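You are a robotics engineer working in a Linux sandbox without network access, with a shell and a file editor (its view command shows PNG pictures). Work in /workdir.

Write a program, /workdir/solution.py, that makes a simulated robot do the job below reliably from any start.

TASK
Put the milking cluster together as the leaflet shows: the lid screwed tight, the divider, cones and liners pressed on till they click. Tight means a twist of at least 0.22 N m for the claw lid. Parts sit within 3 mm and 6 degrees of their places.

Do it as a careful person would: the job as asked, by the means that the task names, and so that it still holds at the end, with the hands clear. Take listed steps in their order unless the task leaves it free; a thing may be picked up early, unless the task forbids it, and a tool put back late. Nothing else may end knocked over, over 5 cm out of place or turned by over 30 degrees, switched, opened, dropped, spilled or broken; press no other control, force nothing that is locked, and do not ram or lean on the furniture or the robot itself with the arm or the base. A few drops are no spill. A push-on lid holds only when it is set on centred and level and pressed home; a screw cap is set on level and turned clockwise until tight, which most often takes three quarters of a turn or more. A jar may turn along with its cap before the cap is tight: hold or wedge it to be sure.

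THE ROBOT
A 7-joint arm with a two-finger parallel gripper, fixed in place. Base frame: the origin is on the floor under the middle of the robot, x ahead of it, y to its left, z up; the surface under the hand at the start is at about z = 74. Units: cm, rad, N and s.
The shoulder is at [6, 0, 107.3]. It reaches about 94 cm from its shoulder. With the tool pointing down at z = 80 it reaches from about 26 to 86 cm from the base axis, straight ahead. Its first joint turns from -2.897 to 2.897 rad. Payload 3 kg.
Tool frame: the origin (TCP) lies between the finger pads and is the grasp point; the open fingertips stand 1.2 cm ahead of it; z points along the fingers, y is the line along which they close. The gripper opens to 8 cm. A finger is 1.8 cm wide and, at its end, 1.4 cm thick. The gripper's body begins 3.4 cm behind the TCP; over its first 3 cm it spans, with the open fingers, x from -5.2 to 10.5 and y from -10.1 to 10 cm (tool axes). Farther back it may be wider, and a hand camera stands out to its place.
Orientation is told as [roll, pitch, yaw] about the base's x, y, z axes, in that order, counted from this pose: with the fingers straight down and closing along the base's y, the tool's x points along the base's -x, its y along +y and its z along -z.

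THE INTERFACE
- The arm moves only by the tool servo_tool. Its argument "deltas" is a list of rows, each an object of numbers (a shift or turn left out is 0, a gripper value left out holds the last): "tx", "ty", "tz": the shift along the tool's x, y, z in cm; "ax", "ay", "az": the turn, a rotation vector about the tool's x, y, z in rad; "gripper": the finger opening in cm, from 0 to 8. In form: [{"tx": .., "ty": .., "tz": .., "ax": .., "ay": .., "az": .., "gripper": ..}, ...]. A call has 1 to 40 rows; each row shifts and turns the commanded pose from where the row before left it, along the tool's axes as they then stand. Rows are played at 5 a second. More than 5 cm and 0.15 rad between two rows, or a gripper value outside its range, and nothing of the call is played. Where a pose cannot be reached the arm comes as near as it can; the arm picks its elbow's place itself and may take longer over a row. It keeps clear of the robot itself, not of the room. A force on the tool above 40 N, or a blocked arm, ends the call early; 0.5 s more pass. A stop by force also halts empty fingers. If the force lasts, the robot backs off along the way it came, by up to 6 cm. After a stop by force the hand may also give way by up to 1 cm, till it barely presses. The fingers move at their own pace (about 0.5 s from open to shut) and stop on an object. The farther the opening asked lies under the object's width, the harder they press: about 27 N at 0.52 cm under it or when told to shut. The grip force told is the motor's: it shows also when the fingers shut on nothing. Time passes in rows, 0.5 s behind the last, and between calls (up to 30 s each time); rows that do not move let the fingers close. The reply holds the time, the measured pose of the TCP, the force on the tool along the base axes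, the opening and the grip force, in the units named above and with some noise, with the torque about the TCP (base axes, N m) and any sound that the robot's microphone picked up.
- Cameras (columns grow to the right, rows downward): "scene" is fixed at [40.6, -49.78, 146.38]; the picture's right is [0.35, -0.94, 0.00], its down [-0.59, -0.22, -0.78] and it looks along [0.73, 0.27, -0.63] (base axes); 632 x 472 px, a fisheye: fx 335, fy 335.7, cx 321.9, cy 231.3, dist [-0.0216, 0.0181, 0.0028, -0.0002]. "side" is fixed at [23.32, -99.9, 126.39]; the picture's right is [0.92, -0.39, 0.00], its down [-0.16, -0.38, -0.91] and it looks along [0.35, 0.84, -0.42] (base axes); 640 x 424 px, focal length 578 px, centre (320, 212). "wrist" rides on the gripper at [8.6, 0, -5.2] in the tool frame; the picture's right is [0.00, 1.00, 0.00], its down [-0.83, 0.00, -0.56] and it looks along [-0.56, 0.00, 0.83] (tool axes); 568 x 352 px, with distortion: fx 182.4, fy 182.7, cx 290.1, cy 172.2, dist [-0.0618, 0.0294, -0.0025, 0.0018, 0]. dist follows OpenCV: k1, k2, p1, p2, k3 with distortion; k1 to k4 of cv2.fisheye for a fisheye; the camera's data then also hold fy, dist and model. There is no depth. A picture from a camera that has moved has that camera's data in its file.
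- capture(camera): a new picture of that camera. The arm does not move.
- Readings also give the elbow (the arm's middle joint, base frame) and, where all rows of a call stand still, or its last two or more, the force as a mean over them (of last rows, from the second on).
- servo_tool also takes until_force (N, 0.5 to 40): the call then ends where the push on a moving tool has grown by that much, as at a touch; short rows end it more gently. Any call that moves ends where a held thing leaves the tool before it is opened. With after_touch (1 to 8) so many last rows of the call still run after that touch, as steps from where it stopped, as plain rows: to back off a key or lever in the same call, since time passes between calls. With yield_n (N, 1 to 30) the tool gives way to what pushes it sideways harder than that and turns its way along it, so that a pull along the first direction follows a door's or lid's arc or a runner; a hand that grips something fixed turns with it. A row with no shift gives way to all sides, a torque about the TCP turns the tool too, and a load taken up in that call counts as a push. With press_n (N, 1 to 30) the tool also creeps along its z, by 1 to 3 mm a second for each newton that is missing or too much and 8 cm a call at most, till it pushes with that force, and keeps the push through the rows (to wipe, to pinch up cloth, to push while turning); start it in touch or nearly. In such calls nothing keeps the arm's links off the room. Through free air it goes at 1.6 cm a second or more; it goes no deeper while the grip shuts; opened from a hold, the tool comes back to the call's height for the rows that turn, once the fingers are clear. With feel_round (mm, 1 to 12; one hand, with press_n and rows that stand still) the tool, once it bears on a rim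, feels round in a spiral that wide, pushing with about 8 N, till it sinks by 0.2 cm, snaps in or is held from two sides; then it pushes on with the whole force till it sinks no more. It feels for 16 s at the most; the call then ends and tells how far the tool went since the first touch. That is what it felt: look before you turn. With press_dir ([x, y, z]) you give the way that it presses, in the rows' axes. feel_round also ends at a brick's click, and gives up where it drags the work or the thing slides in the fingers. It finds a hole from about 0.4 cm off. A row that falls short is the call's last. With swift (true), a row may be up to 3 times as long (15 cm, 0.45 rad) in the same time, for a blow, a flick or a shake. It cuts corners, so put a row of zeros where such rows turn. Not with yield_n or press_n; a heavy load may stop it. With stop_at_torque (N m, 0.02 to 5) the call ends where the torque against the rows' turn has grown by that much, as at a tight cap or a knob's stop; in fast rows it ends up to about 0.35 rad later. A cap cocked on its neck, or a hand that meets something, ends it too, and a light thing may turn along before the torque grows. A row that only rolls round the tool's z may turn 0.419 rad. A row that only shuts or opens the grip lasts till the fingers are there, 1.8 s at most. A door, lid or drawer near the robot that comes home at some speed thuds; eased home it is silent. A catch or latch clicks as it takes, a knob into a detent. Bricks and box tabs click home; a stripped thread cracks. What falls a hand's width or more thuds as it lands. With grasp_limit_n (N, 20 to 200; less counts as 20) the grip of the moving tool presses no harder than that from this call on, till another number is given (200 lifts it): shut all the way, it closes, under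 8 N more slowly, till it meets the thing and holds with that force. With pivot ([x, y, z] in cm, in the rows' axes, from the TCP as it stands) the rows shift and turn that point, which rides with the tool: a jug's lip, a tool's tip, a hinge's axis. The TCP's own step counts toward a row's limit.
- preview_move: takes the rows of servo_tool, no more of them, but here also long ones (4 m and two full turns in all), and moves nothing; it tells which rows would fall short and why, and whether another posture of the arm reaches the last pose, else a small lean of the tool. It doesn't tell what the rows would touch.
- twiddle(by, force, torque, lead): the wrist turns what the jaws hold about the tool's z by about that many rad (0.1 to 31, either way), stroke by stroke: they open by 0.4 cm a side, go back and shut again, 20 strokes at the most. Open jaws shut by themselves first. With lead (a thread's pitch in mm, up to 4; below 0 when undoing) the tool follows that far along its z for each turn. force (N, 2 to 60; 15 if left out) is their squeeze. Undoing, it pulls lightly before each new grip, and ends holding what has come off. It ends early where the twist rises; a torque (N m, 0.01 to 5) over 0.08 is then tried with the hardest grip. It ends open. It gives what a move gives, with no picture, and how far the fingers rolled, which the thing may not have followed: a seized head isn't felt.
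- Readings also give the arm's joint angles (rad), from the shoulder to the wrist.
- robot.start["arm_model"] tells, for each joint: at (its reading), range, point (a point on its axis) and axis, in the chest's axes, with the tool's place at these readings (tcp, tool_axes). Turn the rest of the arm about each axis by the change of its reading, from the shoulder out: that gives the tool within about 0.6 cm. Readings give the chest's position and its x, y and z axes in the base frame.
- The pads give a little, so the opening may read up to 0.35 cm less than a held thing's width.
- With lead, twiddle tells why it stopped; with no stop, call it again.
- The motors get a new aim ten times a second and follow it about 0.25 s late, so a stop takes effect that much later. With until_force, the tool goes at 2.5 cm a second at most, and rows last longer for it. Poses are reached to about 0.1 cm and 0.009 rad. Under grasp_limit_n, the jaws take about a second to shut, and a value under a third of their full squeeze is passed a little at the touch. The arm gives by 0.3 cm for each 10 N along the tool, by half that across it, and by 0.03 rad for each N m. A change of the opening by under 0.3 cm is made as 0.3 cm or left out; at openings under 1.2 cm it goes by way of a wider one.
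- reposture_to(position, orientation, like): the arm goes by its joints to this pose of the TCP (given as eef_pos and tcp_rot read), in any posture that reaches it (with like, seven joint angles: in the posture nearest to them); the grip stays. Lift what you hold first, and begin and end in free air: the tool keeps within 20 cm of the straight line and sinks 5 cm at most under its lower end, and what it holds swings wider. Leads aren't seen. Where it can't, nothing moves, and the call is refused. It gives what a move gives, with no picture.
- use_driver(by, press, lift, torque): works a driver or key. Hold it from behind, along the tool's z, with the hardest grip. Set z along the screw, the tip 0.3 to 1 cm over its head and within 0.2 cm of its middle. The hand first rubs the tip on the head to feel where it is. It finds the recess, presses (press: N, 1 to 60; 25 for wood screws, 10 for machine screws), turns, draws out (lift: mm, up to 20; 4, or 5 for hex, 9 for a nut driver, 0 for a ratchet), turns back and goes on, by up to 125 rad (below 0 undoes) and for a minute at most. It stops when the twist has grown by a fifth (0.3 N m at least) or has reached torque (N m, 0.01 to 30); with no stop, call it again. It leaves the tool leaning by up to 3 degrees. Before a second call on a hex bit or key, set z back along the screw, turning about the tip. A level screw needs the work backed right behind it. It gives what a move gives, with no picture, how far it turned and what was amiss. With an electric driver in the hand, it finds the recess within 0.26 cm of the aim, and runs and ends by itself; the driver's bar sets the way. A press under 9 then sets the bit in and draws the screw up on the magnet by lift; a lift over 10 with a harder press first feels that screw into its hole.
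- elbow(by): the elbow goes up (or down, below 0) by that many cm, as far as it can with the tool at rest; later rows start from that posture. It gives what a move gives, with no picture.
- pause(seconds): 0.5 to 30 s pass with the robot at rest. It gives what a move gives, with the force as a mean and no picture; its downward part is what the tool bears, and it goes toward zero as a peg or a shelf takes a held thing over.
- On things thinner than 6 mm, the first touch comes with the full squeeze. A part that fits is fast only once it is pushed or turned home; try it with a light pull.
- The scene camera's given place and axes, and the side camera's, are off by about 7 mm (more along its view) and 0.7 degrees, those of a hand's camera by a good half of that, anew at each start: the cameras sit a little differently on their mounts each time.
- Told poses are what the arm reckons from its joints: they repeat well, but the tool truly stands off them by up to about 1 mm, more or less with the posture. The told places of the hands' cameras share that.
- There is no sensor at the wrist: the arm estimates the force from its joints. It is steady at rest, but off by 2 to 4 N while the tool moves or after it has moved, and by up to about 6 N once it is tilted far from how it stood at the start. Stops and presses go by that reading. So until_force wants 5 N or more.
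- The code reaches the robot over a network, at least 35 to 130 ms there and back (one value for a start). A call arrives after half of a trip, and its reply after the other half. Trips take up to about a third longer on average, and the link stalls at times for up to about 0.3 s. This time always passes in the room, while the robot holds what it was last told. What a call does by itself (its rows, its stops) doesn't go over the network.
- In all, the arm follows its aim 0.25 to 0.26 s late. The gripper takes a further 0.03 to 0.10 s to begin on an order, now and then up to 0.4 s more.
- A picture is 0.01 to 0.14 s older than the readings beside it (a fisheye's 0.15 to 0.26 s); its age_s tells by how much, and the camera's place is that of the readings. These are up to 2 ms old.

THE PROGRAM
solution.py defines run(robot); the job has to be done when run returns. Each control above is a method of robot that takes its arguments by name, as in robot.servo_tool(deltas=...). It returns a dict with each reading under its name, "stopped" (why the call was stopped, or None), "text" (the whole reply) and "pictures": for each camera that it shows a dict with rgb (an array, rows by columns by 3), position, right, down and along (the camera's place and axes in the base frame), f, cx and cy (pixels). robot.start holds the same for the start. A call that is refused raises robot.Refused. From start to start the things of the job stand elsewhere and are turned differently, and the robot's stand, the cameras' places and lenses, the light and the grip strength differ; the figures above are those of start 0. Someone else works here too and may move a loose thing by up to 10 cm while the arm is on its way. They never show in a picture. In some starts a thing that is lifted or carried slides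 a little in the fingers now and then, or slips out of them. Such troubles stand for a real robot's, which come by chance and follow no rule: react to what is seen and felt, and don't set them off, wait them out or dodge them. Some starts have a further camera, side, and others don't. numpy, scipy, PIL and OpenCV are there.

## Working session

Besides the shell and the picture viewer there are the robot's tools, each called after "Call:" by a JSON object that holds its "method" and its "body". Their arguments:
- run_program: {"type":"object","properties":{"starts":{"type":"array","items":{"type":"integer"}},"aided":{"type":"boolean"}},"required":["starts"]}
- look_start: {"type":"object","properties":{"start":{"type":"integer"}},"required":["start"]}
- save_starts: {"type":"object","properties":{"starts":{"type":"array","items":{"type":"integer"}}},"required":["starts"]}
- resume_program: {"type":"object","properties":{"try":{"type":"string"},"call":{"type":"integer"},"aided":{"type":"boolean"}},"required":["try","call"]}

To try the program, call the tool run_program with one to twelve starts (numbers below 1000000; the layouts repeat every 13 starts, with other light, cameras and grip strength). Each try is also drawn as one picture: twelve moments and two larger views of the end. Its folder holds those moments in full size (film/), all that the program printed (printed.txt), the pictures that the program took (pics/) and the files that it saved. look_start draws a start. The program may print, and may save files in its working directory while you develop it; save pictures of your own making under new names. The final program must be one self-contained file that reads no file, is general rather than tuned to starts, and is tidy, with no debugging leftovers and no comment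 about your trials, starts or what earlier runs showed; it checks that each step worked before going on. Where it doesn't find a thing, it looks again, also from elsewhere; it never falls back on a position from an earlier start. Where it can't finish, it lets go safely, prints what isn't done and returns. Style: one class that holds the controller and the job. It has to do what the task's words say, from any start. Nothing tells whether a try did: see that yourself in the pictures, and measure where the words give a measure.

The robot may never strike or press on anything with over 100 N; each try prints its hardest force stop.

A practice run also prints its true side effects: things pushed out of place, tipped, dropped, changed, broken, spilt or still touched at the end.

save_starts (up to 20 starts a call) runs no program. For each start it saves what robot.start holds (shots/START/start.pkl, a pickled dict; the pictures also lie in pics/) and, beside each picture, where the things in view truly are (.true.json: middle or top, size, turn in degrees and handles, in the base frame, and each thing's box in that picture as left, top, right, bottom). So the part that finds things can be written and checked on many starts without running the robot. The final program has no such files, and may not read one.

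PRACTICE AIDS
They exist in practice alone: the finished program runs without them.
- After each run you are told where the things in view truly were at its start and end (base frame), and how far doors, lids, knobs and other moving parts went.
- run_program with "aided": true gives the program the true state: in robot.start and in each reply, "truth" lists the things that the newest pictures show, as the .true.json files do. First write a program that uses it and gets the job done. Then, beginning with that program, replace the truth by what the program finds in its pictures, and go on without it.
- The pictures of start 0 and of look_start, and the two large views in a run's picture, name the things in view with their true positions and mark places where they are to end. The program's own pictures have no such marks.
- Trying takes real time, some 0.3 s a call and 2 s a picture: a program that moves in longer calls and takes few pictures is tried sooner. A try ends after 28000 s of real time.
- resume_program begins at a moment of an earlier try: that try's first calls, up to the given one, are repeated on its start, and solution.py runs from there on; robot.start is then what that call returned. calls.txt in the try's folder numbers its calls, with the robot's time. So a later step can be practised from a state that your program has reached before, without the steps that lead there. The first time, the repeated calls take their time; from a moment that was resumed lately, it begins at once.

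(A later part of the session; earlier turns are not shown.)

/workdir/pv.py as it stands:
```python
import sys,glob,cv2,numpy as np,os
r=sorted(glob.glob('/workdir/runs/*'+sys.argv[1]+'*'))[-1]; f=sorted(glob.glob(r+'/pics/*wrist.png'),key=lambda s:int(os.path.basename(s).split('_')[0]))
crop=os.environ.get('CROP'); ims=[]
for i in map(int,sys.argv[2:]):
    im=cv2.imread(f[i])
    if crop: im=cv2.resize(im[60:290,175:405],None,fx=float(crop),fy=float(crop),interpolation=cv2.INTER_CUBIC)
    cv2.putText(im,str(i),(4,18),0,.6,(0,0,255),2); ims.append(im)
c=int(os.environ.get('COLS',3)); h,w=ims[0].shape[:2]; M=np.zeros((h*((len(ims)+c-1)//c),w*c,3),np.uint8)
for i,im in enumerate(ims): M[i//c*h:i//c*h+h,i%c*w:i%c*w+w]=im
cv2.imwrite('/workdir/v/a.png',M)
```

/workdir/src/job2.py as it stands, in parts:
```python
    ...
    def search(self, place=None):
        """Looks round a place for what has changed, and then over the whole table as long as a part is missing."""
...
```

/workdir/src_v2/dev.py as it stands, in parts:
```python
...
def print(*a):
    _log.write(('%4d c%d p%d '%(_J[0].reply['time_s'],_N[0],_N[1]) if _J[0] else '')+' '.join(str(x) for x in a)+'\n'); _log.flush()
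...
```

```bash
cd /workdir; for s in 52 58 61 63 59; do echo == $s; grep -n "TROUBLE\|HEARD\|END\|Not done\|assembled\|STOP\|SLID" runs/032_start$s/log.txt | cut -c1-190 | head -14; done
```

```text
== 52
29: 155 c96 p21   SLID
79: 474 c316 p45   SLID
364:1718 c1307 p152 TROUBLE the liner slipped out [ 88.01 -32.13  74.  ] p [88.01, -32.13, 88.69] F [0.7, 6.9, -7.7] g 4.8/0.0 the held thing left the tool; the commanded pose is now the mea
370:1781 c1355 p163 TROUBLE no liner can be taken [ 96.73 -31.72  76.13] p [60.07, -17.13, 97.68] F [0.0, 0.8, 1.8] g 7.99/0.0   
374:1841 c1404 p174 TROUBLE no liner can be taken [ 96.7  -31.7   76.12] p [59.94, -17.15, 97.76] F [-2.0, 0.8, 0.7] g 7.99/0.0   
392:2118 c1579 p217 TROUBLE a liner is nowhere to be seen [67.03 -8.1  76.8 ] p [59.99, -17.12, 97.65] F [-0.6, 0.1, 2.0] g 7.99/0.1   
405:2351 c1723 p251 TROUBLE no liner can be taken [ 97.28 -31.8   75.53] p [60.03, -17.11, 97.68] F [-0.3, -0.5, 2.0] g 7.99/0.1   
409:2403 c1766 p261 TROUBLE no liner can be taken [ 96.73 -31.72  76.13] p [60.01, -17.16, 97.71] F [-0.4, -0.3, 0.7] g 7.99/0.2   
416:2579 c1880 p289 TROUBLE no liner can be taken [ 63.37 -10.31  76.13] p [59.92, -17.17, 97.68] F [0.7, 0.2, 2.1] g 7.99/0.0   
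419:2624 c1916 p297 TROUBLE no liner can be taken [ 63.52 -10.28  76.13] p [56.12, -16.11, 93.93] F [-0.7, -0.1, 1.8] g 7.99/0.0   
425:2701 c1967 p308 TROUBLE no liner can be taken [61.38 -4.79 80.45] p [60.08, -17.18, 97.66] F [-0.7, -0.1, 0.4] g 7.99/0.1   
447:3033 c2174 p359 TROUBLE a liner is nowhere to be seen [67.03 -8.1  76.8 ] p [59.97, -17.04, 97.77] F [-0.7, -1.0, -0.5] g 7.99/0.0   
457:3187 c2273 p381 Not done: 1 liner not properly in place.
458:3187 c2273 p381 END 3187.8
== 58
89: 569 c386 p54 TROUBLE the fingers missed the divider [73.82 29.07 75.1 ] p [73.8, 29.1, 76.4] F [0.1, 0.9, -0.4] g 3.12/39.9   
143: 793 c575 p75 TROUBLE the cone slipped out [65.04 21.21 74.  ] p [65.04, 21.21, 85.73] F [-0.5, -0.8, 0.9] g 0.0/30.6 stopped in row 7: the held thing left the tool; the commanded pose i
193: 945 c699 p88 TROUBLE no cone can be taken [63.22 14.35 76.6 ] p [60.51, 13.31, 89.66] F [-0.2, 0.2, 0.0] g 3.77/0.0   
201:1004 c749 p96   SLID
229:1100 c834 p106   STOP servo_tool  at 52 N  [60.5, 0.61, 81.8] ['install', 'carry_out', 'mount_part', 'click']
238:1107 c841 p106   STOP servo_tool  at 54 N  [60.5, 0.62, 81.8] ['install', 'carry_out', 'mount_part', 'click']
264:1142 c873 p107   STOP servo_tool  at 47 N  [60.62, 0.53, 83.54] ['advance', 'advance', 'press_on', 'click']
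273:1148 c880 p107   STOP servo_tool  at 55 N  [60.74, 0.56, 83.55] ['advance', 'advance', 'press_on', 'click']
299:1183 c912 p108   STOP servo_tool  at 49 N  [60.58, 0.61, 83.51] ['advance', 'advance', 'press_on', 'click']
308:1189 c919 p108   STOP servo_tool  at 55 N  [60.65, 0.65, 83.54] ['advance', 'advance', 'press_on', 'click']
334:1222 c949 p109   STOP servo_tool  at 48 N  [60.64, 0.55, 83.53] ['advance', 'advance', 'press_on', 'click']
343:1229 c956 p109   STOP servo_tool  at 54 N  [60.66, 0.61, 83.55] ['advance', 'advance', 'press_on', 'click']
370:1264 c989 p110   STOP servo_tool  at 50 N  [60.57, 0.55, 83.53] ['advance', 'advance', 'press_on', 'click']
379:1271 c996 p110   STOP servo_tool  at 50 N  [60.61, 0.55, 83.53] ['advance', 'advance', 'press_on', 'click']
== 61
29: 133 c86 p21   SLID
45: 247 c170 p30   SLID
46: 250 c174 p30   STOP servo_tool  at 42 N  [64.4, 6.69, 81.13] ['install', 'carry_out', 'mount_part', 'settle']
47: 251 c174 p30 TROUBLE the hand did not get to its place [64.37  6.84 80.71] p [64.4, 6.69, 81.13] F [-4.7, -0.2, 7.0] g 0.42/34.8 stopped in row 2: the force on the tool passed its limit 
118: 609 c466 p60   STOP twiddle  at 44 N  [67.04, 7.14, 80.33] ['advance', 'install', 'carry_out', 'mount_part']
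135: 787 c545 p71   SLID
178: 895 c636 p80   HEARD thud
179: 896 c636 p80 TROUBLE the cone slipped out [73.82 36.1  74.  ] p [73.82, 36.1, 93.2] F [-0.6, 0.7, 0.4] g 1.47/0.1  thud 
213:1018 c731 p91   HEARD thud
214:1020 c731 p91 TROUBLE the cone slipped out [66.54 31.26 74.  ] p [66.54, 31.26, 94.6] F [0.4, -0.2, -0.2] g 0.0/27.1 the held thing left the tool; the commanded pose is now the measured 
222:1085 c776 p98   STOP servo_tool  at 59 N  [85.76, 30.27, 76.12] ['advance', 'install', 'carry_out', 'pick']
253:1196 c860 p109   STOP servo_tool  at 51 N  [60.68, 13.58, 81.96] ['install', 'carry_out', 'mount_part', 'click']
262:1203 c867 p109   STOP servo_tool  at 56 N  [60.69, 13.56, 81.94] ['install', 'carry_out', 'mount_part', 'click']
288:1240 c901 p110   STOP servo_tool  at 51 N  [60.83, 13.63, 83.67] ['advance', 'advance', 'press_on', 'click']
== 63
26: 141 c87 p20   STOP servo_tool  at 52 N  [74.69, -10.19, 77.02] ['advance', 'clear_away', 'carry_out', 'pick']
96: 598 c395 p55   SLID
332:1575 c1165 p138   SLID
380:1765 c1302 p150 The cluster is assembled.
381:1765 c1302 p150 END 1765.3
== 59
28: 150 c96 p20   HEARD thud
29: 152 c96 p20 TROUBLE the liner slipped out [64.5  24.49 74.  ] p [64.5, 24.49, 94.39] F [-2.9, 5.0, 1.7] g 0.0/25.5 the held thing left the tool; the commanded pose is now the measured o 
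64: 365 c254 p39 TROUBLE the shell has moved [56.4   0.55 79.9 ] p [56.45, 0.59, 92.3] F [0.2, 0.1, 0.7] g 6.28/0.1   
80: 447 c320 p49 TROUBLE the shell slipped out [65.54 -9.57 74.  ] p [65.54, -9.57, 90.38] F [0.0, 0.1, -0.8] g 0.0/25.4 stopped in row 6: the held thing left the tool; the commanded pose is
96: 556 c397 p61 TROUBLE the lid slipped out [45.67  9.4  74.  ] p [45.67, 9.4, 80.57] F [-0.1, 0.0, -0.6] g 0.0/25.3 stopped in row 5: the held thing left the tool; the commanded pose is   
120: 727 c501 p75   SLID
165: 883 c633 p88   SLID
283:1377 c1046 p132 TROUBLE the shell slipped out [45.74 45.54 74.  ] p [45.74, 45.54, 89.19] F [0.0, -0.8, 0.0] g 0.0/26.5 stopped in row 5: the held thing left the tool; the commanded pose
408:2051 c1579 p197   SLID
431:2182 c1674 p207 The cluster is assembled.
432:2182 c1674 p207 END 2182.5
```

```bash
cd /workdir; sed -n 143,150p runs/032_start58/log.txt | cut -c1-170; echo ...; sed -n 186,262p runs/032_start58/log.txt | cut -c1-170 | awk '!/push/ || NR%2==0' | head -70
```

```text
 793 c575 p75 TROUBLE the cone slipped out [65.04 21.21 74.  ] p [65.04, 21.21, 85.73] F [-0.5, -0.8, 0.9] g 0.0/30.6 stopped in row 7: the held thing left the tool; the 
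 810 c590 p78   on seat? cone [73.18  0.59 80.16] t1 y180 e0.27 c0.00 m0.00
 810 c590 p78   on seat? cone [60.97 13.48 79.65] t19 y180 e0.46 c0.21 m0.00
 810 c590 p78   on seat? cone [60.6   0.28 79.84] t10 y180 e0.29 c0.00 m0.00
 810 c590 p78   found cone [63.25 14.31 76.15] t0 y0 e0.69 c0.95 m1.18
 829 c600 p80   confirm cone [63.22 14.35 76.6 ] t180 y-171 e0.64 c0.81 m0.79  [(0, 0.77), (0, 0.78), (75, 0.58), (105, 0.56), (180, 0.79)]
 829 c600 p80 plan cone [56.9  18.99 76.15] t0 y-0 e0.85 c1.00 m1.22 seat cost 0.1 w2.7 d0.4 lean-8 tilt8 []
 838 c606 p81   track cone [56.86 19.02 76.15] t0 y-0 e0.65 c0.98 m1.22 shift 0.05 turn -0.0 
...
 937 c691 p87   lowered 0.13 p [60.65, 13.32, 81.98] F [-1.2, 0.6, 8.8] g 2.57/39.8   
 938 c692 p87     push [-1.94  0.35 12.2 ] p [60.65, 13.33, 81.97] F [-2.9, 0.2, 13.2] g 2.57/39.7  
 940 c694 p87     push [-5.24  0.25 20.6 ] p [60.65, 13.35, 81.86] F [-6.2, 0.1, 21.6] g 2.57/39.9  snap
 945 c699 p88   inspect cone [60.44 13.36 80.09] t7 y-0 e0.74 c0.19 m1.11 [-0.1   0.08 -0.06] 
 945 c699 p88 TROUBLE no cone can be taken [63.22 14.35 76.6 ] p [60.51, 13.31, 89.66] F [-0.2, 0.2, 0.0] g 3.77/0.0   
 971 c722 p93   confirm cone [63.16 14.34 76.6 ] t0 y2 e0.60 c0.76 m0.79  [(180, 0.77), (0, 0.79), (75, 0.64), (105, 0.61), (180, 0.77)]
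 971 c722 p93 plan cone [63.16 14.34 76.6 ] t0 y2 e0.60 c0.76 m0.79 spare cost 5.8 w2.7 d0.7 lean-24 tilt24 []
 978 c726 p94   track cone [63.16 14.39 76.6 ] t0 y2 e0.53 c0.89 m0.79 shift 0.04 turn 0.0 
 984 c731 p95   track cone [63.13 14.36 76.6 ] t0 y2 e0.42 c0.77 m0.79 shift 0.04 turn 0.0 
 996 c741 p95   gripped p [63.38, 14.54, 78.98] F [1.1, 0.6, 1.6] g 2.26/39.8  
1000 c744 p95   lifted [1.73 1.   8.  ] p [65.12, 15.52, 87.03] F [-0.4, -0.5, -0.3] g 2.26/39.5  
1004 c749 p96   hold cone e0.57 [-0.41 -0.02  0.01] across 0.27 [ 0.8 -4.3  0.4] | true-est [0.12 0.28 0.07] tilt 174 yaw -48
1004 c749 p96   SLID
1014 c758 p98   set down cone [52.15 27.12 75.65] t4 y60 e0.65 c0.87 m0.79 | true-est [ 0.05 -0.02  0.45] tilt 180 yaw -46
1039 c780 p103   confirm cone [52.12 27.04 76.15] t0 y8 e0.64 c0.76 m0.80 | true-est [ 0.08  0.06 -0.05] tilt 180 yaw -46 [(0, 0.78), (0, 0.8), (75, 0.51), (105, 0.5), (1
1039 c780 p103 plan cone [52.12 27.04 76.15] t0 y8 e0.64 c0.76 m0.80 seat cost 0.2 w2.7 d0.4 lean0 tilt0 []
1048 c786 p104   track cone [52.07 27.05 76.15] t0 y8 e0.57 c0.85 m0.80 shift 0.05 turn -0.0 | true-est [ 0.13  0.05 -0.05] tilt 180 yaw -46
1055 c792 p105   track cone [52.09 27.09 76.15] t0 y8 e0.57 c0.81 m0.80 shift 0.04 turn -0.0 | true-est [ 0.11  0.01 -0.05] tilt 180 yaw -46
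1066 c802 p105   gripped p [52.03, 27.09, 77.87] F [1.0, -0.4, -0.8] g 2.31/39.6  
1068 c803 p105   lifted [0. 0. 8.] p [52.08, 27.1, 85.89] F [0.9, 0.0, 0.7] g 2.31/39.8  
1079 c812 p106   hold cone e0.51 [ 0.17 -0.01 -0.3 ] across 0.08 [ 0.4 -2.9  0. ] | true-est [ 0.13 -0.07  0.  ] tilt 180 yaw -79
1086 c818 p106     push [-0.76 -0.92  0.07] p [60.47, 0.5, 83.71] F [-0.7, 0.6, 0.8] g 2.31/40.3  
1088 c820 p106     push [ 0.84 -1.12  4.27] p [60.52, 0.53, 83.35] F [0.9, 0.4, 5.0] g 2.31/40.0  
1090 c822 p106     push [0.94 0.08 0.17] p [60.46, 0.55, 82.7] F [1.0, 1.6, 0.9] g 2.31/40.3  
1092 c824 p106     push [ 0.74 -0.82 -0.23] p [60.45, 0.55, 82.19] F [0.8, 0.7, 0.5] g 2.31/40.4  
1093 c826 p106     push [-2.46 -0.92  4.37] p [60.44, 0.57, 81.88] F [-2.4, 0.6, 5.1] g 2.31/40.5  
1094 c827 p106   lowered -0.01 p [60.43, 0.57, 81.87] F [-2.7, 1.8, 9.0] g 2.31/40.1   | true-est [ 0.11 -0.05  0.06] tilt 180 yaw -79
1095 c828 p106     push [-5.56  0.38 14.97] p [60.42, 0.57, 81.87] F [-5.5, 1.9, 15.7] g 2.31/40.5  
1097 c830 p106     push [-5.26 -1.62 23.67] p [60.45, 0.55, 81.84] F [-5.2, -0.1, 24.4] g 2.31/39.9  
1099 c832 p106     push [-5.96 -0.72 30.77] p [60.46, 0.55, 81.83] F [-5.9, 0.8, 31.5] g 2.31/40.0  
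1100 c834 p106   STOP servo_tool  at 52 N  [60.5, 0.61, 81.8] ['install', 'carry_out', 'mount_part', 'click']
1101 c834 p106     stroke p [60.5, 0.61, 81.8] F [-3.4, 0.2, 5.0] g 2.31/39.9 stopped in row 2: the force on the tool passed its limit at 52 N (the  
1101 c834 p106     push [-3.46 -1.32  4.27] p [60.5, 0.61, 81.8] F [-3.4, 0.2, 5.0] g 2.31/39.9 stopped in row 2: the force on the tool passed its limit at 52 N (the  
1103 c836 p106     push [-4.46 -0.72 12.07] p [60.49, 0.6, 81.8] F [-4.4, 0.8, 12.8] g 2.31/40.0  
1105 c838 p106     push [-7.86 -0.52 22.87] p [60.5, 0.59, 81.8] F [-7.8, 1.0, 23.6] g 2.31/40.2  
1107 c840 p106     push [-7.76 -1.12 31.07] p [60.5, 0.59, 81.79] F [-7.7, 0.4, 31.8] g 2.31/40.2  
1107 c841 p106   STOP servo_tool  at 54 N  [60.5, 0.62, 81.8] ['install', 'carry_out', 'mount_part', 'click']
1108 c841 p106     stroke p [60.5, 0.62, 81.8] F [-6.6, -0.3, 10.0] g 2.31/40.0 stopped in row 2: the force on the tool passed its limit at 54 N (the  
1109 c842 p106     push [-4.76 -1.42 10.57] p [60.5, 0.61, 81.79] F [-4.7, 0.1, 11.3] g 2.31/40.1  
1111 c844 p106     push [-6.86 -0.22 21.67] p [60.5, 0.61, 81.8] F [-6.8, 1.3, 22.4] g 2.31/40.1  
1112 c846 p106     push [-7.76  0.38 28.97] p [60.5, 0.61, 81.79] F [-7.7, 1.9, 29.7] g 2.31/40.2  
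1119 c852 p107   inspect cone [60.38  0.62 80.09] t4 y-15 e0.77 c0.46 m0.80 [-0.16  0.13 -0.06] | true-est [ 0.22 -0.02  0.01] tilt 180 yaw -80
1128 c858 p107     push [-1.07 -0.07 -1.22] p [60.51, 0.46, 85.1] F [-0.1, 1.4, -0.5] g 1.3/0.0  
1130 c860 p107     push [-0.57 -2.17  0.98] p [60.54, 0.46, 84.58] F [0.4, -0.7, 1.7] g 1.3/0.0  
1132 c862 p107     push [-0.67 -0.77  0.08] p [60.55, 0.45, 84.09] F [0.3, 0.7, 0.8] g 1.3/0.0  
1134 c864 p107     push [-1.47 -0.97 -0.32] p [60.54, 0.45, 83.57] F [-0.5, 0.5, 0.4] g 1.3/0.1  
1136 c866 p107     push [-5.57 -1.27 11.28] p [60.55, 0.48, 83.54] F [-4.6, 0.2, 12.0] g 1.3/0.0  
1138 c868 p107     push [-7.77 -0.47 21.28] p [60.53, 0.47, 83.53] F [-6.8, 1.0, 22.0] g 1.3/0.1  
1140 c870 p107     push [-7.77  0.53 27.08] p [60.53, 0.47, 83.53] F [-6.8, 2.0, 27.8] g 1.3/0.1  
```

```bash
cd /workdir; sed -n 214,272p runs/032_start61/log.txt | cut -c1-170 | head -60; grep -n "Not done\|assembled" runs/032_start61/log.txt runs/032_start58/log.txt
```

```text
1020 c731 p91 TROUBLE the cone slipped out [66.54 31.26 74.  ] p [66.54, 31.26, 94.6] F [0.4, -0.2, -0.2] g 0.0/27.1 the held thing left the tool; the commanded pose is n
1037 c745 p94   on seat? cone [60.62 13.46 79.81] t9 y-180 e0.28 c0.00 m0.00
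1037 c745 p94   on seat? cone [61.25  0.38 79.88] t4 y180 e0.12 c0.00 m0.00
1037 c745 p94   found cone [56.83 25.8  75.69] t75 y57 e0.70 c1.00 m1.21
1056 c755 p96   confirm cone [56.82 25.79 75.69] t75 y58 e0.71 c0.88 m0.86 | true-est [-0.02 -0.09  0.01] tilt 75 yaw -32 [(75, 0.83), (0, 0.51), (75, 0.86), (105, 0.65),
1056 c755 p96 plan cone [87.08 29.74 75.86] t105 y144 e0.53 c0.73 m0.69 spare cost 9.5 w2.7 d0.7 lean-88 tilt21 []
1070 c762 p97   track cone [87.21 29.69 75.86] t105 y145 e0.64 c0.76 m0.69 shift 0.15 turn 1.0 | true-est [-0.21 -0.19 -0.06] tilt 105 yaw 57
1076 c768 p98   track cone [87.34 29.65 75.86] t105 y145 e0.55 c0.76 m0.69 shift 0.13 turn -0.4 | true-est [-0.34 -0.15 -0.06] tilt 105 yaw 57
1085 c776 p98   STOP servo_tool  at 59 N  [85.76, 30.27, 76.12] ['advance', 'install', 'carry_out', 'pick']
1087 c777 p98   gripped p [85.9, 30.3, 76.13] F [-1.8, 0.2, 0.4] g 2.56/35.1  
1089 c778 p98   lifted [0. 0. 8.] p [85.86, 30.22, 84.05] F [-1.1, 0.6, -1.3] g 2.56/35.2  
1096 c784 p99   hold cone e0.73 [-0.17 -0.01 -0.12] across 0.18 [0.  0.7 0.3] | true-est [-0.23 -0.12  0.  ] tilt 1 yaw -74
1111 c796 p101   set down cone [56.6  47.36 76.15] t0 y-169 e0.08 c0.05 m0.69 | true-est [ 1.6   3.54 -0.05] tilt 180 yaw 21
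1125 c808 p104   forget cone [56.68 48.28 74.19] t4 y-168 e0.00 c0.02 m0.69
1125 c808 p104   on seat? cone [61.1  13.02 80.07] t7 y180 e0.30 c0.00 m0.00
1125 c808 p104   on seat? cone [60.64  1.4  80.39] t25 y178 e0.39 c0.00 m0.00
1125 c808 p104   found cone [58.29 51.17 76.15] t180 y0 e0.67 c0.81 m1.08
1145 c818 p106   confirm cone [58.23 51.08 76.15] t0 y-17 e0.67 c0.85 m0.86 | true-est [-0.03 -0.18 -0.05] tilt 180 yaw 21 [(180, 0.81), (0, 0.86), (75, 0.54), (105, 0.53
1145 c818 p106 plan cone [58.23 51.08 76.15] t0 y-17 e0.67 c0.85 m0.86 seat cost 0.1 w2.7 d0.4 lean0 tilt0 []
1152 c822 p107   track cone [58.22 51.05 76.15] t0 y-17 e0.62 c0.94 m0.86 shift 0.03 turn 0.0 | true-est [-0.02 -0.15 -0.05] tilt 180 yaw 21
1159 c828 p108   track cone [58.19 51.08 76.15] t0 y-17 e0.53 c0.81 m0.86 shift 0.04 turn 0.0 | true-est [ 0.01 -0.18 -0.05] tilt 180 yaw 21
1166 c834 p108   gripped p [58.25, 51.09, 78.0] F [0.5, -0.5, 2.0] g 2.34/35.3  
1168 c835 p108   lifted [0. 0. 8.] p [58.24, 51.0, 85.9] F [0.2, 1.4, 0.6] g 2.34/35.1  
1177 c842 p109   hold cone e0.59 [-0.01 -0.01  0.06] across 0.04 [ 0.6  0.8 -0. ] | true-est [-0.09 -0.09 -0.05] tilt 179 yaw 12
1182 c847 p109     push [0. 0. 0.] p [60.74, 13.59, 83.91] F [-1.1, 1.6, 0.6] g 2.34/34.6  
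1183 c848 p109     push [ 0.91 -0.56  0.12] p [60.76, 13.59, 83.66] F [-0.2, 1.1, 0.7] g 2.34/35.3  
1184 c849 p109     push [ 0.21 -0.56  0.92] p [60.73, 13.6, 83.44] F [-0.9, 1.1, 1.5] g 2.34/34.5  
1185 c850 p109     push [-1.59 -0.96  7.02] p [60.74, 13.6, 83.44] F [-2.7, 0.7, 7.6] g 2.34/35.2  
1185 c850 p109   lowered 1.53 p [60.74, 13.6, 83.44] F [-2.7, 0.7, 7.6] g 2.34/35.2   | true-est [-0.03 -0.09 -0.08] tilt 179 yaw 12
1189 c851 p109   felt [-0.14, -0.03, -1.44] p [60.59, 13.58, 81.97] F [-1.2, 0.6, 1.5] g 2.34/34.6 stopped in row 3: it sank and bears again, or is held from two sides;  
1189 c851 p109     push [-1.31 -1.08  5.95] p [60.59, 13.58, 81.97] F [-1.2, 0.6, 1.5] g 2.34/34.6 stopped in row 3: it sank and bears again, or is held from two sides;  
1189 c852 p109     push [-0.79 -1.36  4.32] p [60.62, 13.59, 81.97] F [-1.9, 0.3, 4.9] g 2.34/34.4  
1190 c853 p109     push [-3.19 -2.06 11.02] p [60.63, 13.59, 81.97] F [-4.3, -0.4, 11.6] g 2.34/35.1  
1191 c854 p109     push [-4.59 -2.56 15.12] p [60.66, 13.58, 81.96] F [-5.7, -0.9, 15.7] g 2.34/35.2  
1192 c855 p109     push [-5.19 -1.86 20.82] p [60.67, 13.57, 81.95] F [-6.3, -0.2, 21.4] g 2.34/35.0  
1193 c856 p109     push [-4.99 -3.06 24.92] p [60.67, 13.56, 81.95] F [-6.1, -1.4, 25.5] g 2.34/35.4  
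1194 c857 p109     push [-5.29 -1.96 30.52] p [60.68, 13.56, 81.94] F [-6.4, -0.3, 31.1] g 2.34/35.4  
1195 c858 p109     push [-6.69 -2.46 32.82] p [60.68, 13.55, 81.94] F [-7.8, -0.8, 33.4] g 2.34/34.7  
1196 c859 p109     push [-6.29 -3.66 36.82] p [60.68, 13.55, 81.94] F [-7.4, -2.0, 37.4] g 2.34/35.5  
1196 c860 p109   STOP servo_tool  at 51 N  [60.68, 13.58, 81.96] ['install', 'carry_out', 'mount_part', 'click']
1197 c860 p109     stroke p [60.68, 13.58, 81.96] F [-5.9, -0.4, 7.1] g 2.34/35.0 stopped in row 2: the force on the tool passed its limit at 51 N (the  
1197 c860 p109     push [-4.79 -2.06  6.52] p [60.68, 13.58, 81.96] F [-5.9, -0.4, 7.1] g 2.34/35.0 stopped in row 2: the force on the tool passed its limit at 51 N (the 
1198 c861 p109     push [-5.29 -2.06  9.02] p [60.68, 13.58, 81.95] F [-6.4, -0.4, 9.6] g 2.34/35.2  
1199 c862 p109     push [-5.29 -3.66 14.52] p [60.68, 13.58, 81.95] F [-6.4, -2.0, 15.1] g 2.34/34.9  
1200 c863 p109     push [-5.09 -2.26 18.72] p [60.68, 13.57, 81.95] F [-6.2, -0.6, 19.3] g 2.34/35.4  
1201 c864 p109     push [-7.49 -2.86 25.12] p [60.69, 13.56, 81.95] F [-8.6, -1.2, 25.7] g 2.34/35.2  
1202 c865 p109     push [-4.29 -1.86 26.02] p [60.68, 13.56, 81.95] F [-5.4, -0.2, 26.6] g 2.34/35.2  
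1203 c866 p109     push [-5.99 -2.56 30.22] p [60.68, 13.56, 81.94] F [-7.1, -0.9, 30.8] g 2.34/35.0  
1203 c867 p109   STOP servo_tool  at 56 N  [60.69, 13.56, 81.94] ['install', 'carry_out', 'mount_part', 'click']
1204 c867 p109     stroke p [60.69, 13.56, 81.94] F [-5.3, -1.4, 5.9] g 2.34/35.0 stopped in row 2: the force on the tool passed its limit at 56 N (the  
1204 c867 p109     push [-4.19 -3.06  5.32] p [60.69, 13.56, 81.94] F [-5.3, -1.4, 5.9] g 2.34/35.0 stopped in row 2: the force on the tool passed its limit at 56 N (the 
1205 c868 p109     push [-4.79 -1.66 10.52] p [60.69, 13.56, 81.94] F [-5.9, 0.0, 11.1] g 2.34/35.6  
1206 c869 p109     push [-6.29 -3.76 17.12] p [60.69, 13.56, 81.94] F [-7.4, -2.1, 17.7] g 2.34/34.8  
1207 c870 p109     push [-5.19 -2.06 20.02] p [60.69, 13.56, 81.94] F [-6.3, -0.4, 20.6] g 2.34/34.7  
1208 c871 p109     push [-7.99 -2.66 26.52] p [60.69, 13.56, 81.94] F [-9.1, -1.0, 27.1] g 2.34/35.5  
1209 c872 p109     push [-7.59 -4.06 29.62] p [60.69, 13.56, 81.94] F [-8.7, -2.4, 30.2] g 2.34/34.8  
1210 c873 p109     push [-6.69 -2.56 32.52] p [60.69, 13.56, 81.94] F [-7.8, -0.9, 33.1] g 2.34/35.0  
1215 c878 p110   inspect cone [60.65 13.39 80.02] t6 y75 e0.69 c0.90 m0.86 [-0.08 -0.17 -0.13] | true-est [-0.05  0.01  0.08] tilt 180 yaw 11
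1225 c885 p110     push [0. 0. 0.] p [60.72, 13.54, 85.35] F [0.1, 1.5, 0.0] g 1.31/0.2  
runs/032_start61/log.txt:673:2559 c1981 p221 Not done: 1 seal, 1 cone not properly in place.
runs/032_start58/log.txt:628:2388 c1888 p206 Not done: 1 cone not properly in place.
```

```bash
cd /workdir; sed -n 352,369p runs/032_start52/log.txt | cut -c1-200; echo; sed -n 36,120p runs/032_start61/log.txt | grep -v "push \[" | cut -c1-180 | head -40
```

```text
1636 c1252 p146   pressed 0.09 True
1639 c1255 p147   inspect liner [60.54 -1.51 90.01] t2 y30 e0.85 c0.97 m1.22 [-0.1   0.18 -0.14] | true-est [ 0.06 -0.09  0.19] tilt 0 yaw 75
1639 c1255 p147 plan liner [ 88.44 -33.43  76.13] t77 y-106 e0.78 c0.91 m1.13 spare cost 8.9 w5.9 d1.6 lean-72 tilt39 ['rack']
1639 c1255 p147 clear rack [ 78.06 -37.63  77.98] t0 y-0 e0.62 c0.62 m0.80
1639 c1255 p147 rack [ 78.06 -37.63  74.  ] [ 63.06 -37.62  74.  ]
1656 c1264 p147   gripped p [78.0, -37.64, 82.11] F [-8.1, 1.6, 2.2] g 7.0/34.1  
1666 c1267 p147   slid p [62.92, -37.6, 82.13] F [-0.6, -0.3, -13.7] g 7.0/33.8  
1688 c1284 p150 plan liner [ 88.47 -33.3   76.13] t77 y-106 e0.82 c0.91 m1.13 spare cost 8.9 w5.9 d1.6 lean-72 tilt39 []
1696 c1289 p151   track liner [ 88.44 -33.28  76.13] t77 y-108 e0.67 c0.96 m1.13 shift 0.04 turn -1.6 | true-est [-0.04 -0.02  0.07] tilt 79 yaw 29
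1702 c1295 p152   track liner [ 88.44 -33.27  76.13] t77 y-107 e0.65 c0.99 m1.13 shift 0.01 turn 0.6 | true-est [-0.04 -0.03  0.07] tilt 79 yaw 29
1714 c1305 p152   gripped p [86.47, -36.43, 78.14] F [-0.6, 1.3, 1.6] g 4.93/4.8  
1716 c1306 p152   lifted [0. 0. 8.] p [86.47, -36.47, 86.15] F [-0.4, 1.3, 1.0] g 4.91/3.9  
1718 c1307 p152 TROUBLE the liner slipped out [ 88.01 -32.13  74.  ] p [88.01, -32.13, 88.69] F [0.7, 6.9, -7.7] g 4.8/0.0 the held thing left the tool; the commanded pose is now the measured o  
1735 c1321 p155   on seat? liner [ 60.62 -14.49  90.65] t0 y180 e0.00 c0.00 m0.00
1735 c1321 p155   found liner [ 96.65 -31.72  76.13] t77 y-34 e0.80 c0.92 m1.07
1744 c1327 p157   confirm liner [ 96.73 -31.72  76.13] t77 y-36 e0.80 c0.86 m0.90 | true-est [-0.03  0.12  0.07] tilt 79 yaw -127 [(77, 0.9), (77, 0.9), (0, 0.45), (180, 0.49)]
1760 c1339 p160   inspect shell [ 60.66 -14.47  86.35] t2 y177 e0.83 c0.83 m1.07 n14 [ 0.04  0.02 -0.05] | true-est [-0.11  0.05  0.03] tilt 0 yaw -89
1781 c1355 p163   inspect shell [ 60.67 -14.49  86.33] t0 y-179 e0.75 c0.75 m1.07 n32 [ 0.05  0.   -0.07] | true-est [-0.12  0.09  0.06] tilt 0 yaw -89

 190 c125 p26   hold ball e0.35 [-0.6   0.01  0.23] across 0.20 [-0.  0. -0.] | true-est [-0.12 -0.04  0.09] tilt 1 yaw 44
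 196 c131 p26   lowered 0.00 p [67.13, 7.17, 81.22] F [0.4, 0.2, 0.9] g 1.82/35.0   | true-est [-0.14 -0.06  0.1 ] tilt 1 yaw 44
 204 c138 p27   inspect ball [67.28  7.18 77.2 ] t0 y-45 e0.60 c0.94 m1.07 [0.15 0.02 0.  ] | true-est [-0.28 -0.18 -0.  ] tilt 9 yaw 43
 204 c138 p27 plan seal [78.06 45.21 75.8 ] t0 y-0 e0.91 c0.96 m1.38 seat cost 2.5 w0.4 d0.8 lean-32 tilt32 []
 213 c144 p28   track seal [78.07 45.19 75.8 ] t0 y-0 e0.63 c0.94 m1.38 shift 0.02 turn -0.0 | true-est [-0.07 -0.19  0.  ] tilt 0 yaw -90
 220 c150 p29   track seal [78.08 45.21 75.8 ] t0 y-0 e0.44 c0.81 m1.38 shift 0.03 turn -0.0 | true-est [-0.08 -0.21  0.  ] tilt 0 yaw -90
 232 c160 p29   gripped p [75.34, 44.79, 76.5] F [1.3, 0.5, 6.7] g 0.45/35.0  
 236 c163 p29   lifted [-3.46 -2.    8.  ] p [71.87, 42.8, 84.46] F [-0.7, 0.8, 1.3] g 0.45/34.8  
 247 c170 p30   hold seal e0.70 [ 0.06  0.   -0.31] across 0.22 [-0.   1.4  0. ] | true-est [-0.11 -0.32  0.04] tilt 1 yaw -93
 247 c170 p30   SLID
 250 c174 p30   STOP servo_tool  at 42 N  [64.4, 6.69, 81.13] ['install', 'carry_out', 'mount_part', 'settle']
 251 c174 p30 TROUBLE the hand did not get to its place [64.37  6.84 80.71] p [64.4, 6.69, 81.13] F [-4.7, -0.2, 7.0] g 0.42/34.8 stopped in row 2: the force on the tool passed its
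 254 c175 p30   lifted [0. 0. 8.] p [64.43, 6.81, 89.05] F [-0.7, 1.8, -0.1] g 0.45/35.0  
 259 c180 p31   hold seal e0.61 [-0.04  0.    0.03] across 0.01 [-0.1 -3.6 -0.1] | true-est [-0.05 -0.13 -0.2 ] tilt 1 yaw -63
 270 c189 p33   set down seal [ 50.63 -41.5   74.2 ] t0 y-60 e0.89 c0.99 m1.38 | true-est [-0.13 -0.1  -0.  ] tilt 0 yaw -70
 286 c203 p36 plan seal [ 50.63 -41.5   74.2 ] t0 y-60 e0.89 c0.99 m1.38 seat cost 1.4 w0.4 d1.1 lean0 tilt0 []
 293 c208 p37   track seal [ 50.63 -41.49  74.2 ] t0 y-60 e0.78 c0.90 m1.38 shift 0.01 turn 0.0 | true-est [-0.13 -0.11 -0.  ] tilt 0 yaw -70
 298 c212 p38   track seal [ 50.65 -41.46  74.2 ] t0 y-60 e0.66 c0.80 m1.38 shift 0.04 turn 0.0 | true-est [-0.15 -0.14 -0.  ] tilt 0 yaw -70
 308 c220 p38   gripped p [48.46, -40.11, 75.39] F [1.5, -0.8, 8.4] g 0.38/34.5  
 310 c221 p38   lifted [0. 0. 8.] p [48.25, -40.03, 82.96] F [0.1, 1.0, -0.3] g 0.38/35.8  
 321 c230 p39   hold seal e0.73 [ 0.02  0.   -0.13] across 0.09 [ 0.8  0.4 -0. ] | true-est [-0.03 -0.13  0.02] tilt 0 yaw 22
 325 c233 p39   lowered -0.03 p [65.74, 4.75, 81.2] F [-0.2, 0.0, -0.2] g 0.38/34.9   | true-est [-0.1  -0.14  0.08] tilt 0 yaw 23
 352 c255 p42   inspect seal [66.97  7.11 78.84] t2 y150 e0.45 c0.78 m1.38 [-0.15 -0.05  0.14] | true-est [ 0.03 -0.11  0.46] tilt 0 yaw 23
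 368 c268 p42   pressed 0.64 True
 394 c289 p45   inspect seal [67.    7.22 78.96] t7 y150 e0.56 c0.87 m1.38 [-0.13  0.06  0.26] | true-est [ 0.1  -0.22  0.24] tilt 0 yaw 23
 409 c301 p45   pressed 0.62 True
 435 c322 p48   inspect seal [67.01  7.21 78.98] t7 y150 e0.55 c0.89 m1.38 [-0.12  0.05  0.28] | true-est [ 0.09 -0.21  0.22] tilt 0 yaw 23
 451 c335 p48   pressed 0.61 True
 477 c356 p51   inspect seal [67.04  7.19 78.99] t6 y150 e0.57 c0.90 m1.38 [-0.08  0.03  0.29] | true-est [ 0.06 -0.19  0.11] tilt 0 yaw 23
 493 c369 p51   pressed 0.58 True
 519 c390 p54   inspect seal [66.99  7.21 78.92] t6 y150 e0.53 c0.89 m1.38 [-0.13  0.05  0.22] | true-est [ 0.11 -0.21  0.18] tilt 0 yaw 23
 536 c404 p54   pressed 0.50 True
 561 c425 p57   inspect seal [67.03  7.25 78.89] t6 y150 e0.54 c0.88 m1.38 [-0.09  0.09  0.19] | true-est [ 0.07 -0.25  0.11] tilt 0 yaw 23
 561 c425 p57 plan lid [48.5  51.12 76.  ] t0 y0 e0.82 c0.87 m1.27 seat cost 0.3 w6.0 d0.4 lean0 tilt0 []
 568 c431 p58   track lid [48.43 51.11 76.  ] t0 y0 e0.72 c0.72 m1.27 shift 0.06 turn 0.0 | true-est [ 0.07 -0.21 -0.  ] tilt 0 yaw 2
 574 c437 p59   track lid [48.42 51.14 76.  ] t0 y0 e0.64 c0.66 m1.27 shift 0.03 turn -0.0 | true-est [ 0.08 -0.24 -0.  ] tilt 0 yaw 2
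 584 c445 p59   gripped p [48.38, 51.13, 75.43] F [-1.5, -0.1, 2.8] g 5.92/34.5  
 586 c446 p59   lifted [0. 0. 8.] p [48.42, 51.11, 83.31] F [0.3, 0.9, -0.2] g 5.92/35.1  
 598 c455 p60   hold lid e0.39 [-0.12 -0.   -0.17] across 0.21 [ 0.1 -2.9  0. ] | true-est [-0.2  -0.16  0.11] tilt 3 yaw -43
 609 c465 p60   lowered 0.42 p [67.14, 7.2, 80.72] F [-3.4, 0.2, 11.4] g 5.92/35.0   | true-est [-0.15 -0.2   0.08] tilt 2 yaw -43
```

```bash
cd /workdir; python pv.py 032_start61 98 99 100 101 105 106
```

```text
(no output)
```

View /workdir/v/a.png

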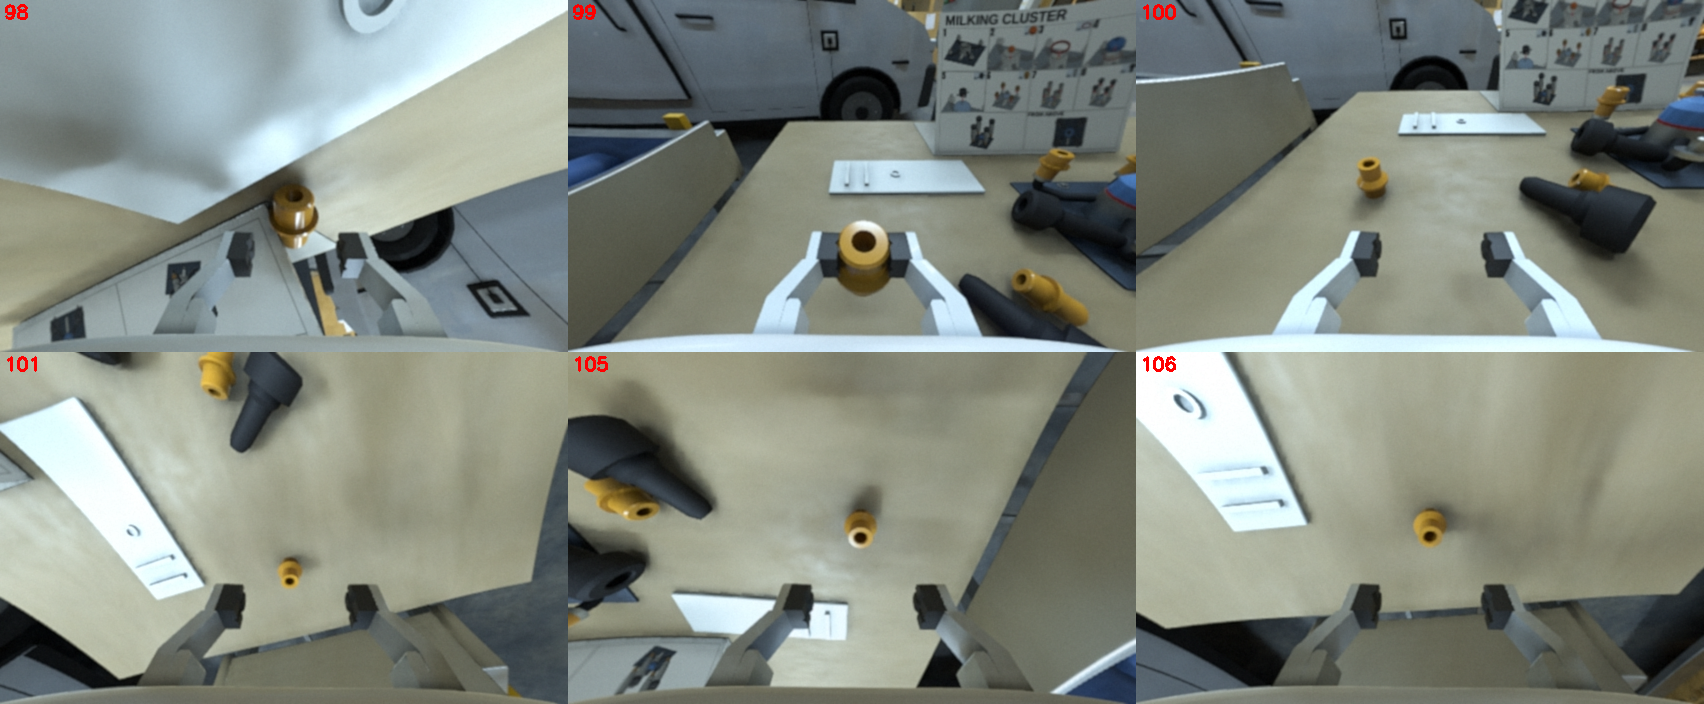

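```bash
cd /workdir; python - <<'E'
import glob,re,collections,numpy as np
D=collections.defaultdict(list); C=collections.defaultdict(list)
for f in sorted(glob.glob('runs/02[6-9]*/log.txt')+glob.glob('runs/03*/log.txt')):
    L=open(f).read().splitlines()
    idx=[i for i,l in enumerate(L) if re.search(r' plan \w+ ',l)]
    for a,b in zip(idx,idx[1:]+[len(L)]):
        m=re.search(r'plan (\w+) \[(.*?)\] t(\d+).* (w[\d.]+ d[\d.]+) lean(-?\d+) tilt(\d+) \[\]',L[a])
        if not m: continue
        seg='\n'.join(L[a:b]); g=re.search(r'gripped .* g ([\d.]+)/([\d.]+)',seg)
        if not g or 'DROP' in seg: continue
        tr=re.search(r'TROUBLE the \w+ (slipped|missed)',seg)
        if m[1]=='liner': D[m[4]].append((f[5:16],g[1],g[2],tr and tr[1],m[2]))
        if m[1] in('cone','divider'):
            t=re.findall(r'track .*tilt (\d+)',seg)
            C[m[1],m[4][:4],m[3] if int(m[3])<30 and 0 else (int(m[3])+15)//30*30,(int(t[-1])+15)//30*30 if t else None].append(float(g[1]))
for k,v in sorted(D.items()):
    print(k,len(v),'fail',[x[:3] for x in v if x[3]], 'force',np.percentile([float(x[2]) for x in v],[0,50]))
    if 'd1.' in k: print('     ',[(x[0],x[1],x[2],x[4]) for x in v][:8])
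for k,v in sorted(C.items(),key=str): print(k,len(v),np.percentile(v,[0,5,50,100]).round(2))
E
grep -h "confirm divider" runs/03*/log.txt | sed 's/.*confirm//' | cut -c1-200 | head -14
```

```text
w2.7 d3.1 12 fail [('027_start34', '1.85', '32.1')] force [26.6  32.45]
w2.8 d0.6 9 fail [('032_start59', '1.8', '29.6')] force [27.6 33.6]
w5.2 d1.9 1 fail [('026_start32', '0.0', '23.9')] force [23.9 23.9]
      [('026_start32', '0.0', '23.9', ' 86.04 -36.56  76.08')]
w5.4 d0.0 78 fail [('026_start31', '3.72', '33.0')] force [24.1 30.6]
w5.4 d0.7 67 fail [] force [22.8 29.7]
w5.9 d0.5 1 fail [] force [35.2 35.2]
w5.9 d1.6 3 fail [('032_start52', '4.93', '4.8')] force [ 4.8 26.4]
      [('026_start27', '3.74', '26.4', ' 78.18 -14.26  76.07'), ('026_start31', '3.65', '32.0', ' 84.01 -45.57  76.11'), ('032_start52', '4.93', '4.8', ' 88.47 -33.3   76.13')]
('cone', 'w2.7', 0, 0) 131 [0.   2.57 2.62 7.  ]
('cone', 'w2.7', 0, 180) 2 [2.31 2.31 2.33 2.34]
('cone', 'w2.7', 0, None) 3 [2.26 2.29 2.57 2.63]
('cone', 'w2.7', 120, 120) 7 [2.56 2.82 3.42 3.5 ]
('cone', 'w2.7', 120, 90) 1 [3.42 3.42 3.42 3.42]
('cone', 'w2.7', 60, 90) 2 [2.63 2.67 2.99 3.35]
('cone', 'w2.7', 90, 90) 5 [2.58 2.59 2.62 3.4 ]
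('divider', 'w2.6', 0, 0) 38 [0.   2.42 2.46 3.32]
('divider', 'w2.6', 120, 120) 5 [2.48 2.49 2.52 2.53]
('divider', 'w2.6', 180, 180) 3 [2.6 2.6 2.6 2.6]
('divider', 'w2.6', 180, None) 3 [2.6 2.6 2.6 2.6]
 divider [ 69.16 -21.2   75.1 ] t0 y-20 e0.79 c0.91 m0.89 n0 | true-est [-2.16 23.2   8.  ] tilt 0 yaw 76 [(164, 0.85), (0, 0.89), (180, 0.85), (109, 0.85), (56, 0.85)]
 divider [ 66.7  -24.69  75.1 ] t0 y-23 e0.79 c0.91 m0.89 n0 | true-est [ 0.3  26.69  8.  ] tilt 0 yaw 76 [(164, 0.85), (0, 0.89), (180, 0.85), (109, 0.85), (56, 0.85)]
 divider [56.2  36.07 75.1 ] t0 y-12 e0.71 c0.91 m0.92 n0 | true-est [ 10.8  -34.07   8.  ] tilt 0 yaw 76 [(180, 0.88), (0, 0.92), (180, 0.88), (109, 0.88), (56, 0.88)]
 divider [ 66.56 -23.14  75.57] t109 y-13 e0.76 c0.93 m0.91 n-2 | true-est [ 0.44 25.14  7.53] tilt 0 yaw 76 [(0, 0.25), (0, 0.13), (173, 0.79), (109, 0.91), (56, 0.52)]
 divider [ 66.92 -23.19  75.1 ] t0 y-5 e0.57 c0.91 m0.83 n-2 | true-est [ 0.08 25.19  8.  ] tilt 0 yaw 76 [(109, 0.73), (0, 0.83), (180, 0.68), (109, 0.81), (56, 0.79)]
 divider [71.76 -3.45 75.19] t9 y21 e0.38 c0.87 m0.62 n-15 | true-est [-4.76  5.45  7.91] tilt 0 yaw 76 [(99, 0.46), (9, 0.62), (180, 0.49), (109, 0.57), (56, 0.51)]
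 divider [65.89  0.21 75.55] t0 y9 e0.48 c0.77 m0.65 n0 | true-est [1.11 1.79 7.55] tilt 0 yaw 76 [(173, 0.61), (0, 0.65), (180, 0.61), (109, 0.61), (56, 0.61)]
 divider [66.01 26.66 75.1 ] t0 y-7 e0.51 c0.91 m0.72 n0 | true-est [  0.99 -24.66   8.  ] tilt 0 yaw 76 [(159, 0.68), (0, 0.72), (180, 0.68), (109, 0.68), (56, 0.68)]
 divider [64.19  4.2  75.55] t0 y-8 e0.29 c0.93 m0.63 n0 | true-est [ 2.81 -2.2   7.55] tilt 0 yaw 76 [(0, 0.63), (0, 0.63), (180, 0.56), (109, 0.54), (56, 0.54)]
 divider [64.1   4.06 75.64] t109 y-143 e0.28 c0.90 m0.58 n5 | true-est [ 2.9  -2.06  7.46] tilt 0 yaw 76 [(23, 0.44), (0, 0.56), (180, 0.54), (109, 0.58), (56, 0.48)]
 divider [63.56 -0.28 75.69] t109 y120 e0.32 c0.98 m0.63 n-13 | true-est [3.44 2.28 7.41] tilt 0 yaw 76 [(109, 0.54), (0, 0.51), (180, 0.47), (109, 0.63), (56, 0.63)]
 divider [63.18 -0.4  75.71] t56 y-115 e0.35 c0.98 m0.65 n-10 | true-est [3.82 2.4  7.39] tilt 0 yaw 76 [(94, 0.47), (0, 0.58), (180, 0.64), (109, 0.61), (56, 0.65)]
 divider [ 49.71 -39.52  75.1 ] t0 y22 e0.50 c0.80 m0.67 n0 | true-est [17.29 41.52  8.  ] tilt 0 yaw 76 [(24, 0.63), (0, 0.67), (180, 0.63), (109, 0.63), (56, 0.63)]
 divider [63.71 -0.17 76.12] t109 y19 e0.34 c0.98 m0.65 n-3 | true-est [3.29 2.17 6.98] tilt 0 yaw 76 [(0, 0.57), (0, 0.64), (180, 0.6), (109, 0.65), (56, 0.57)]
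```

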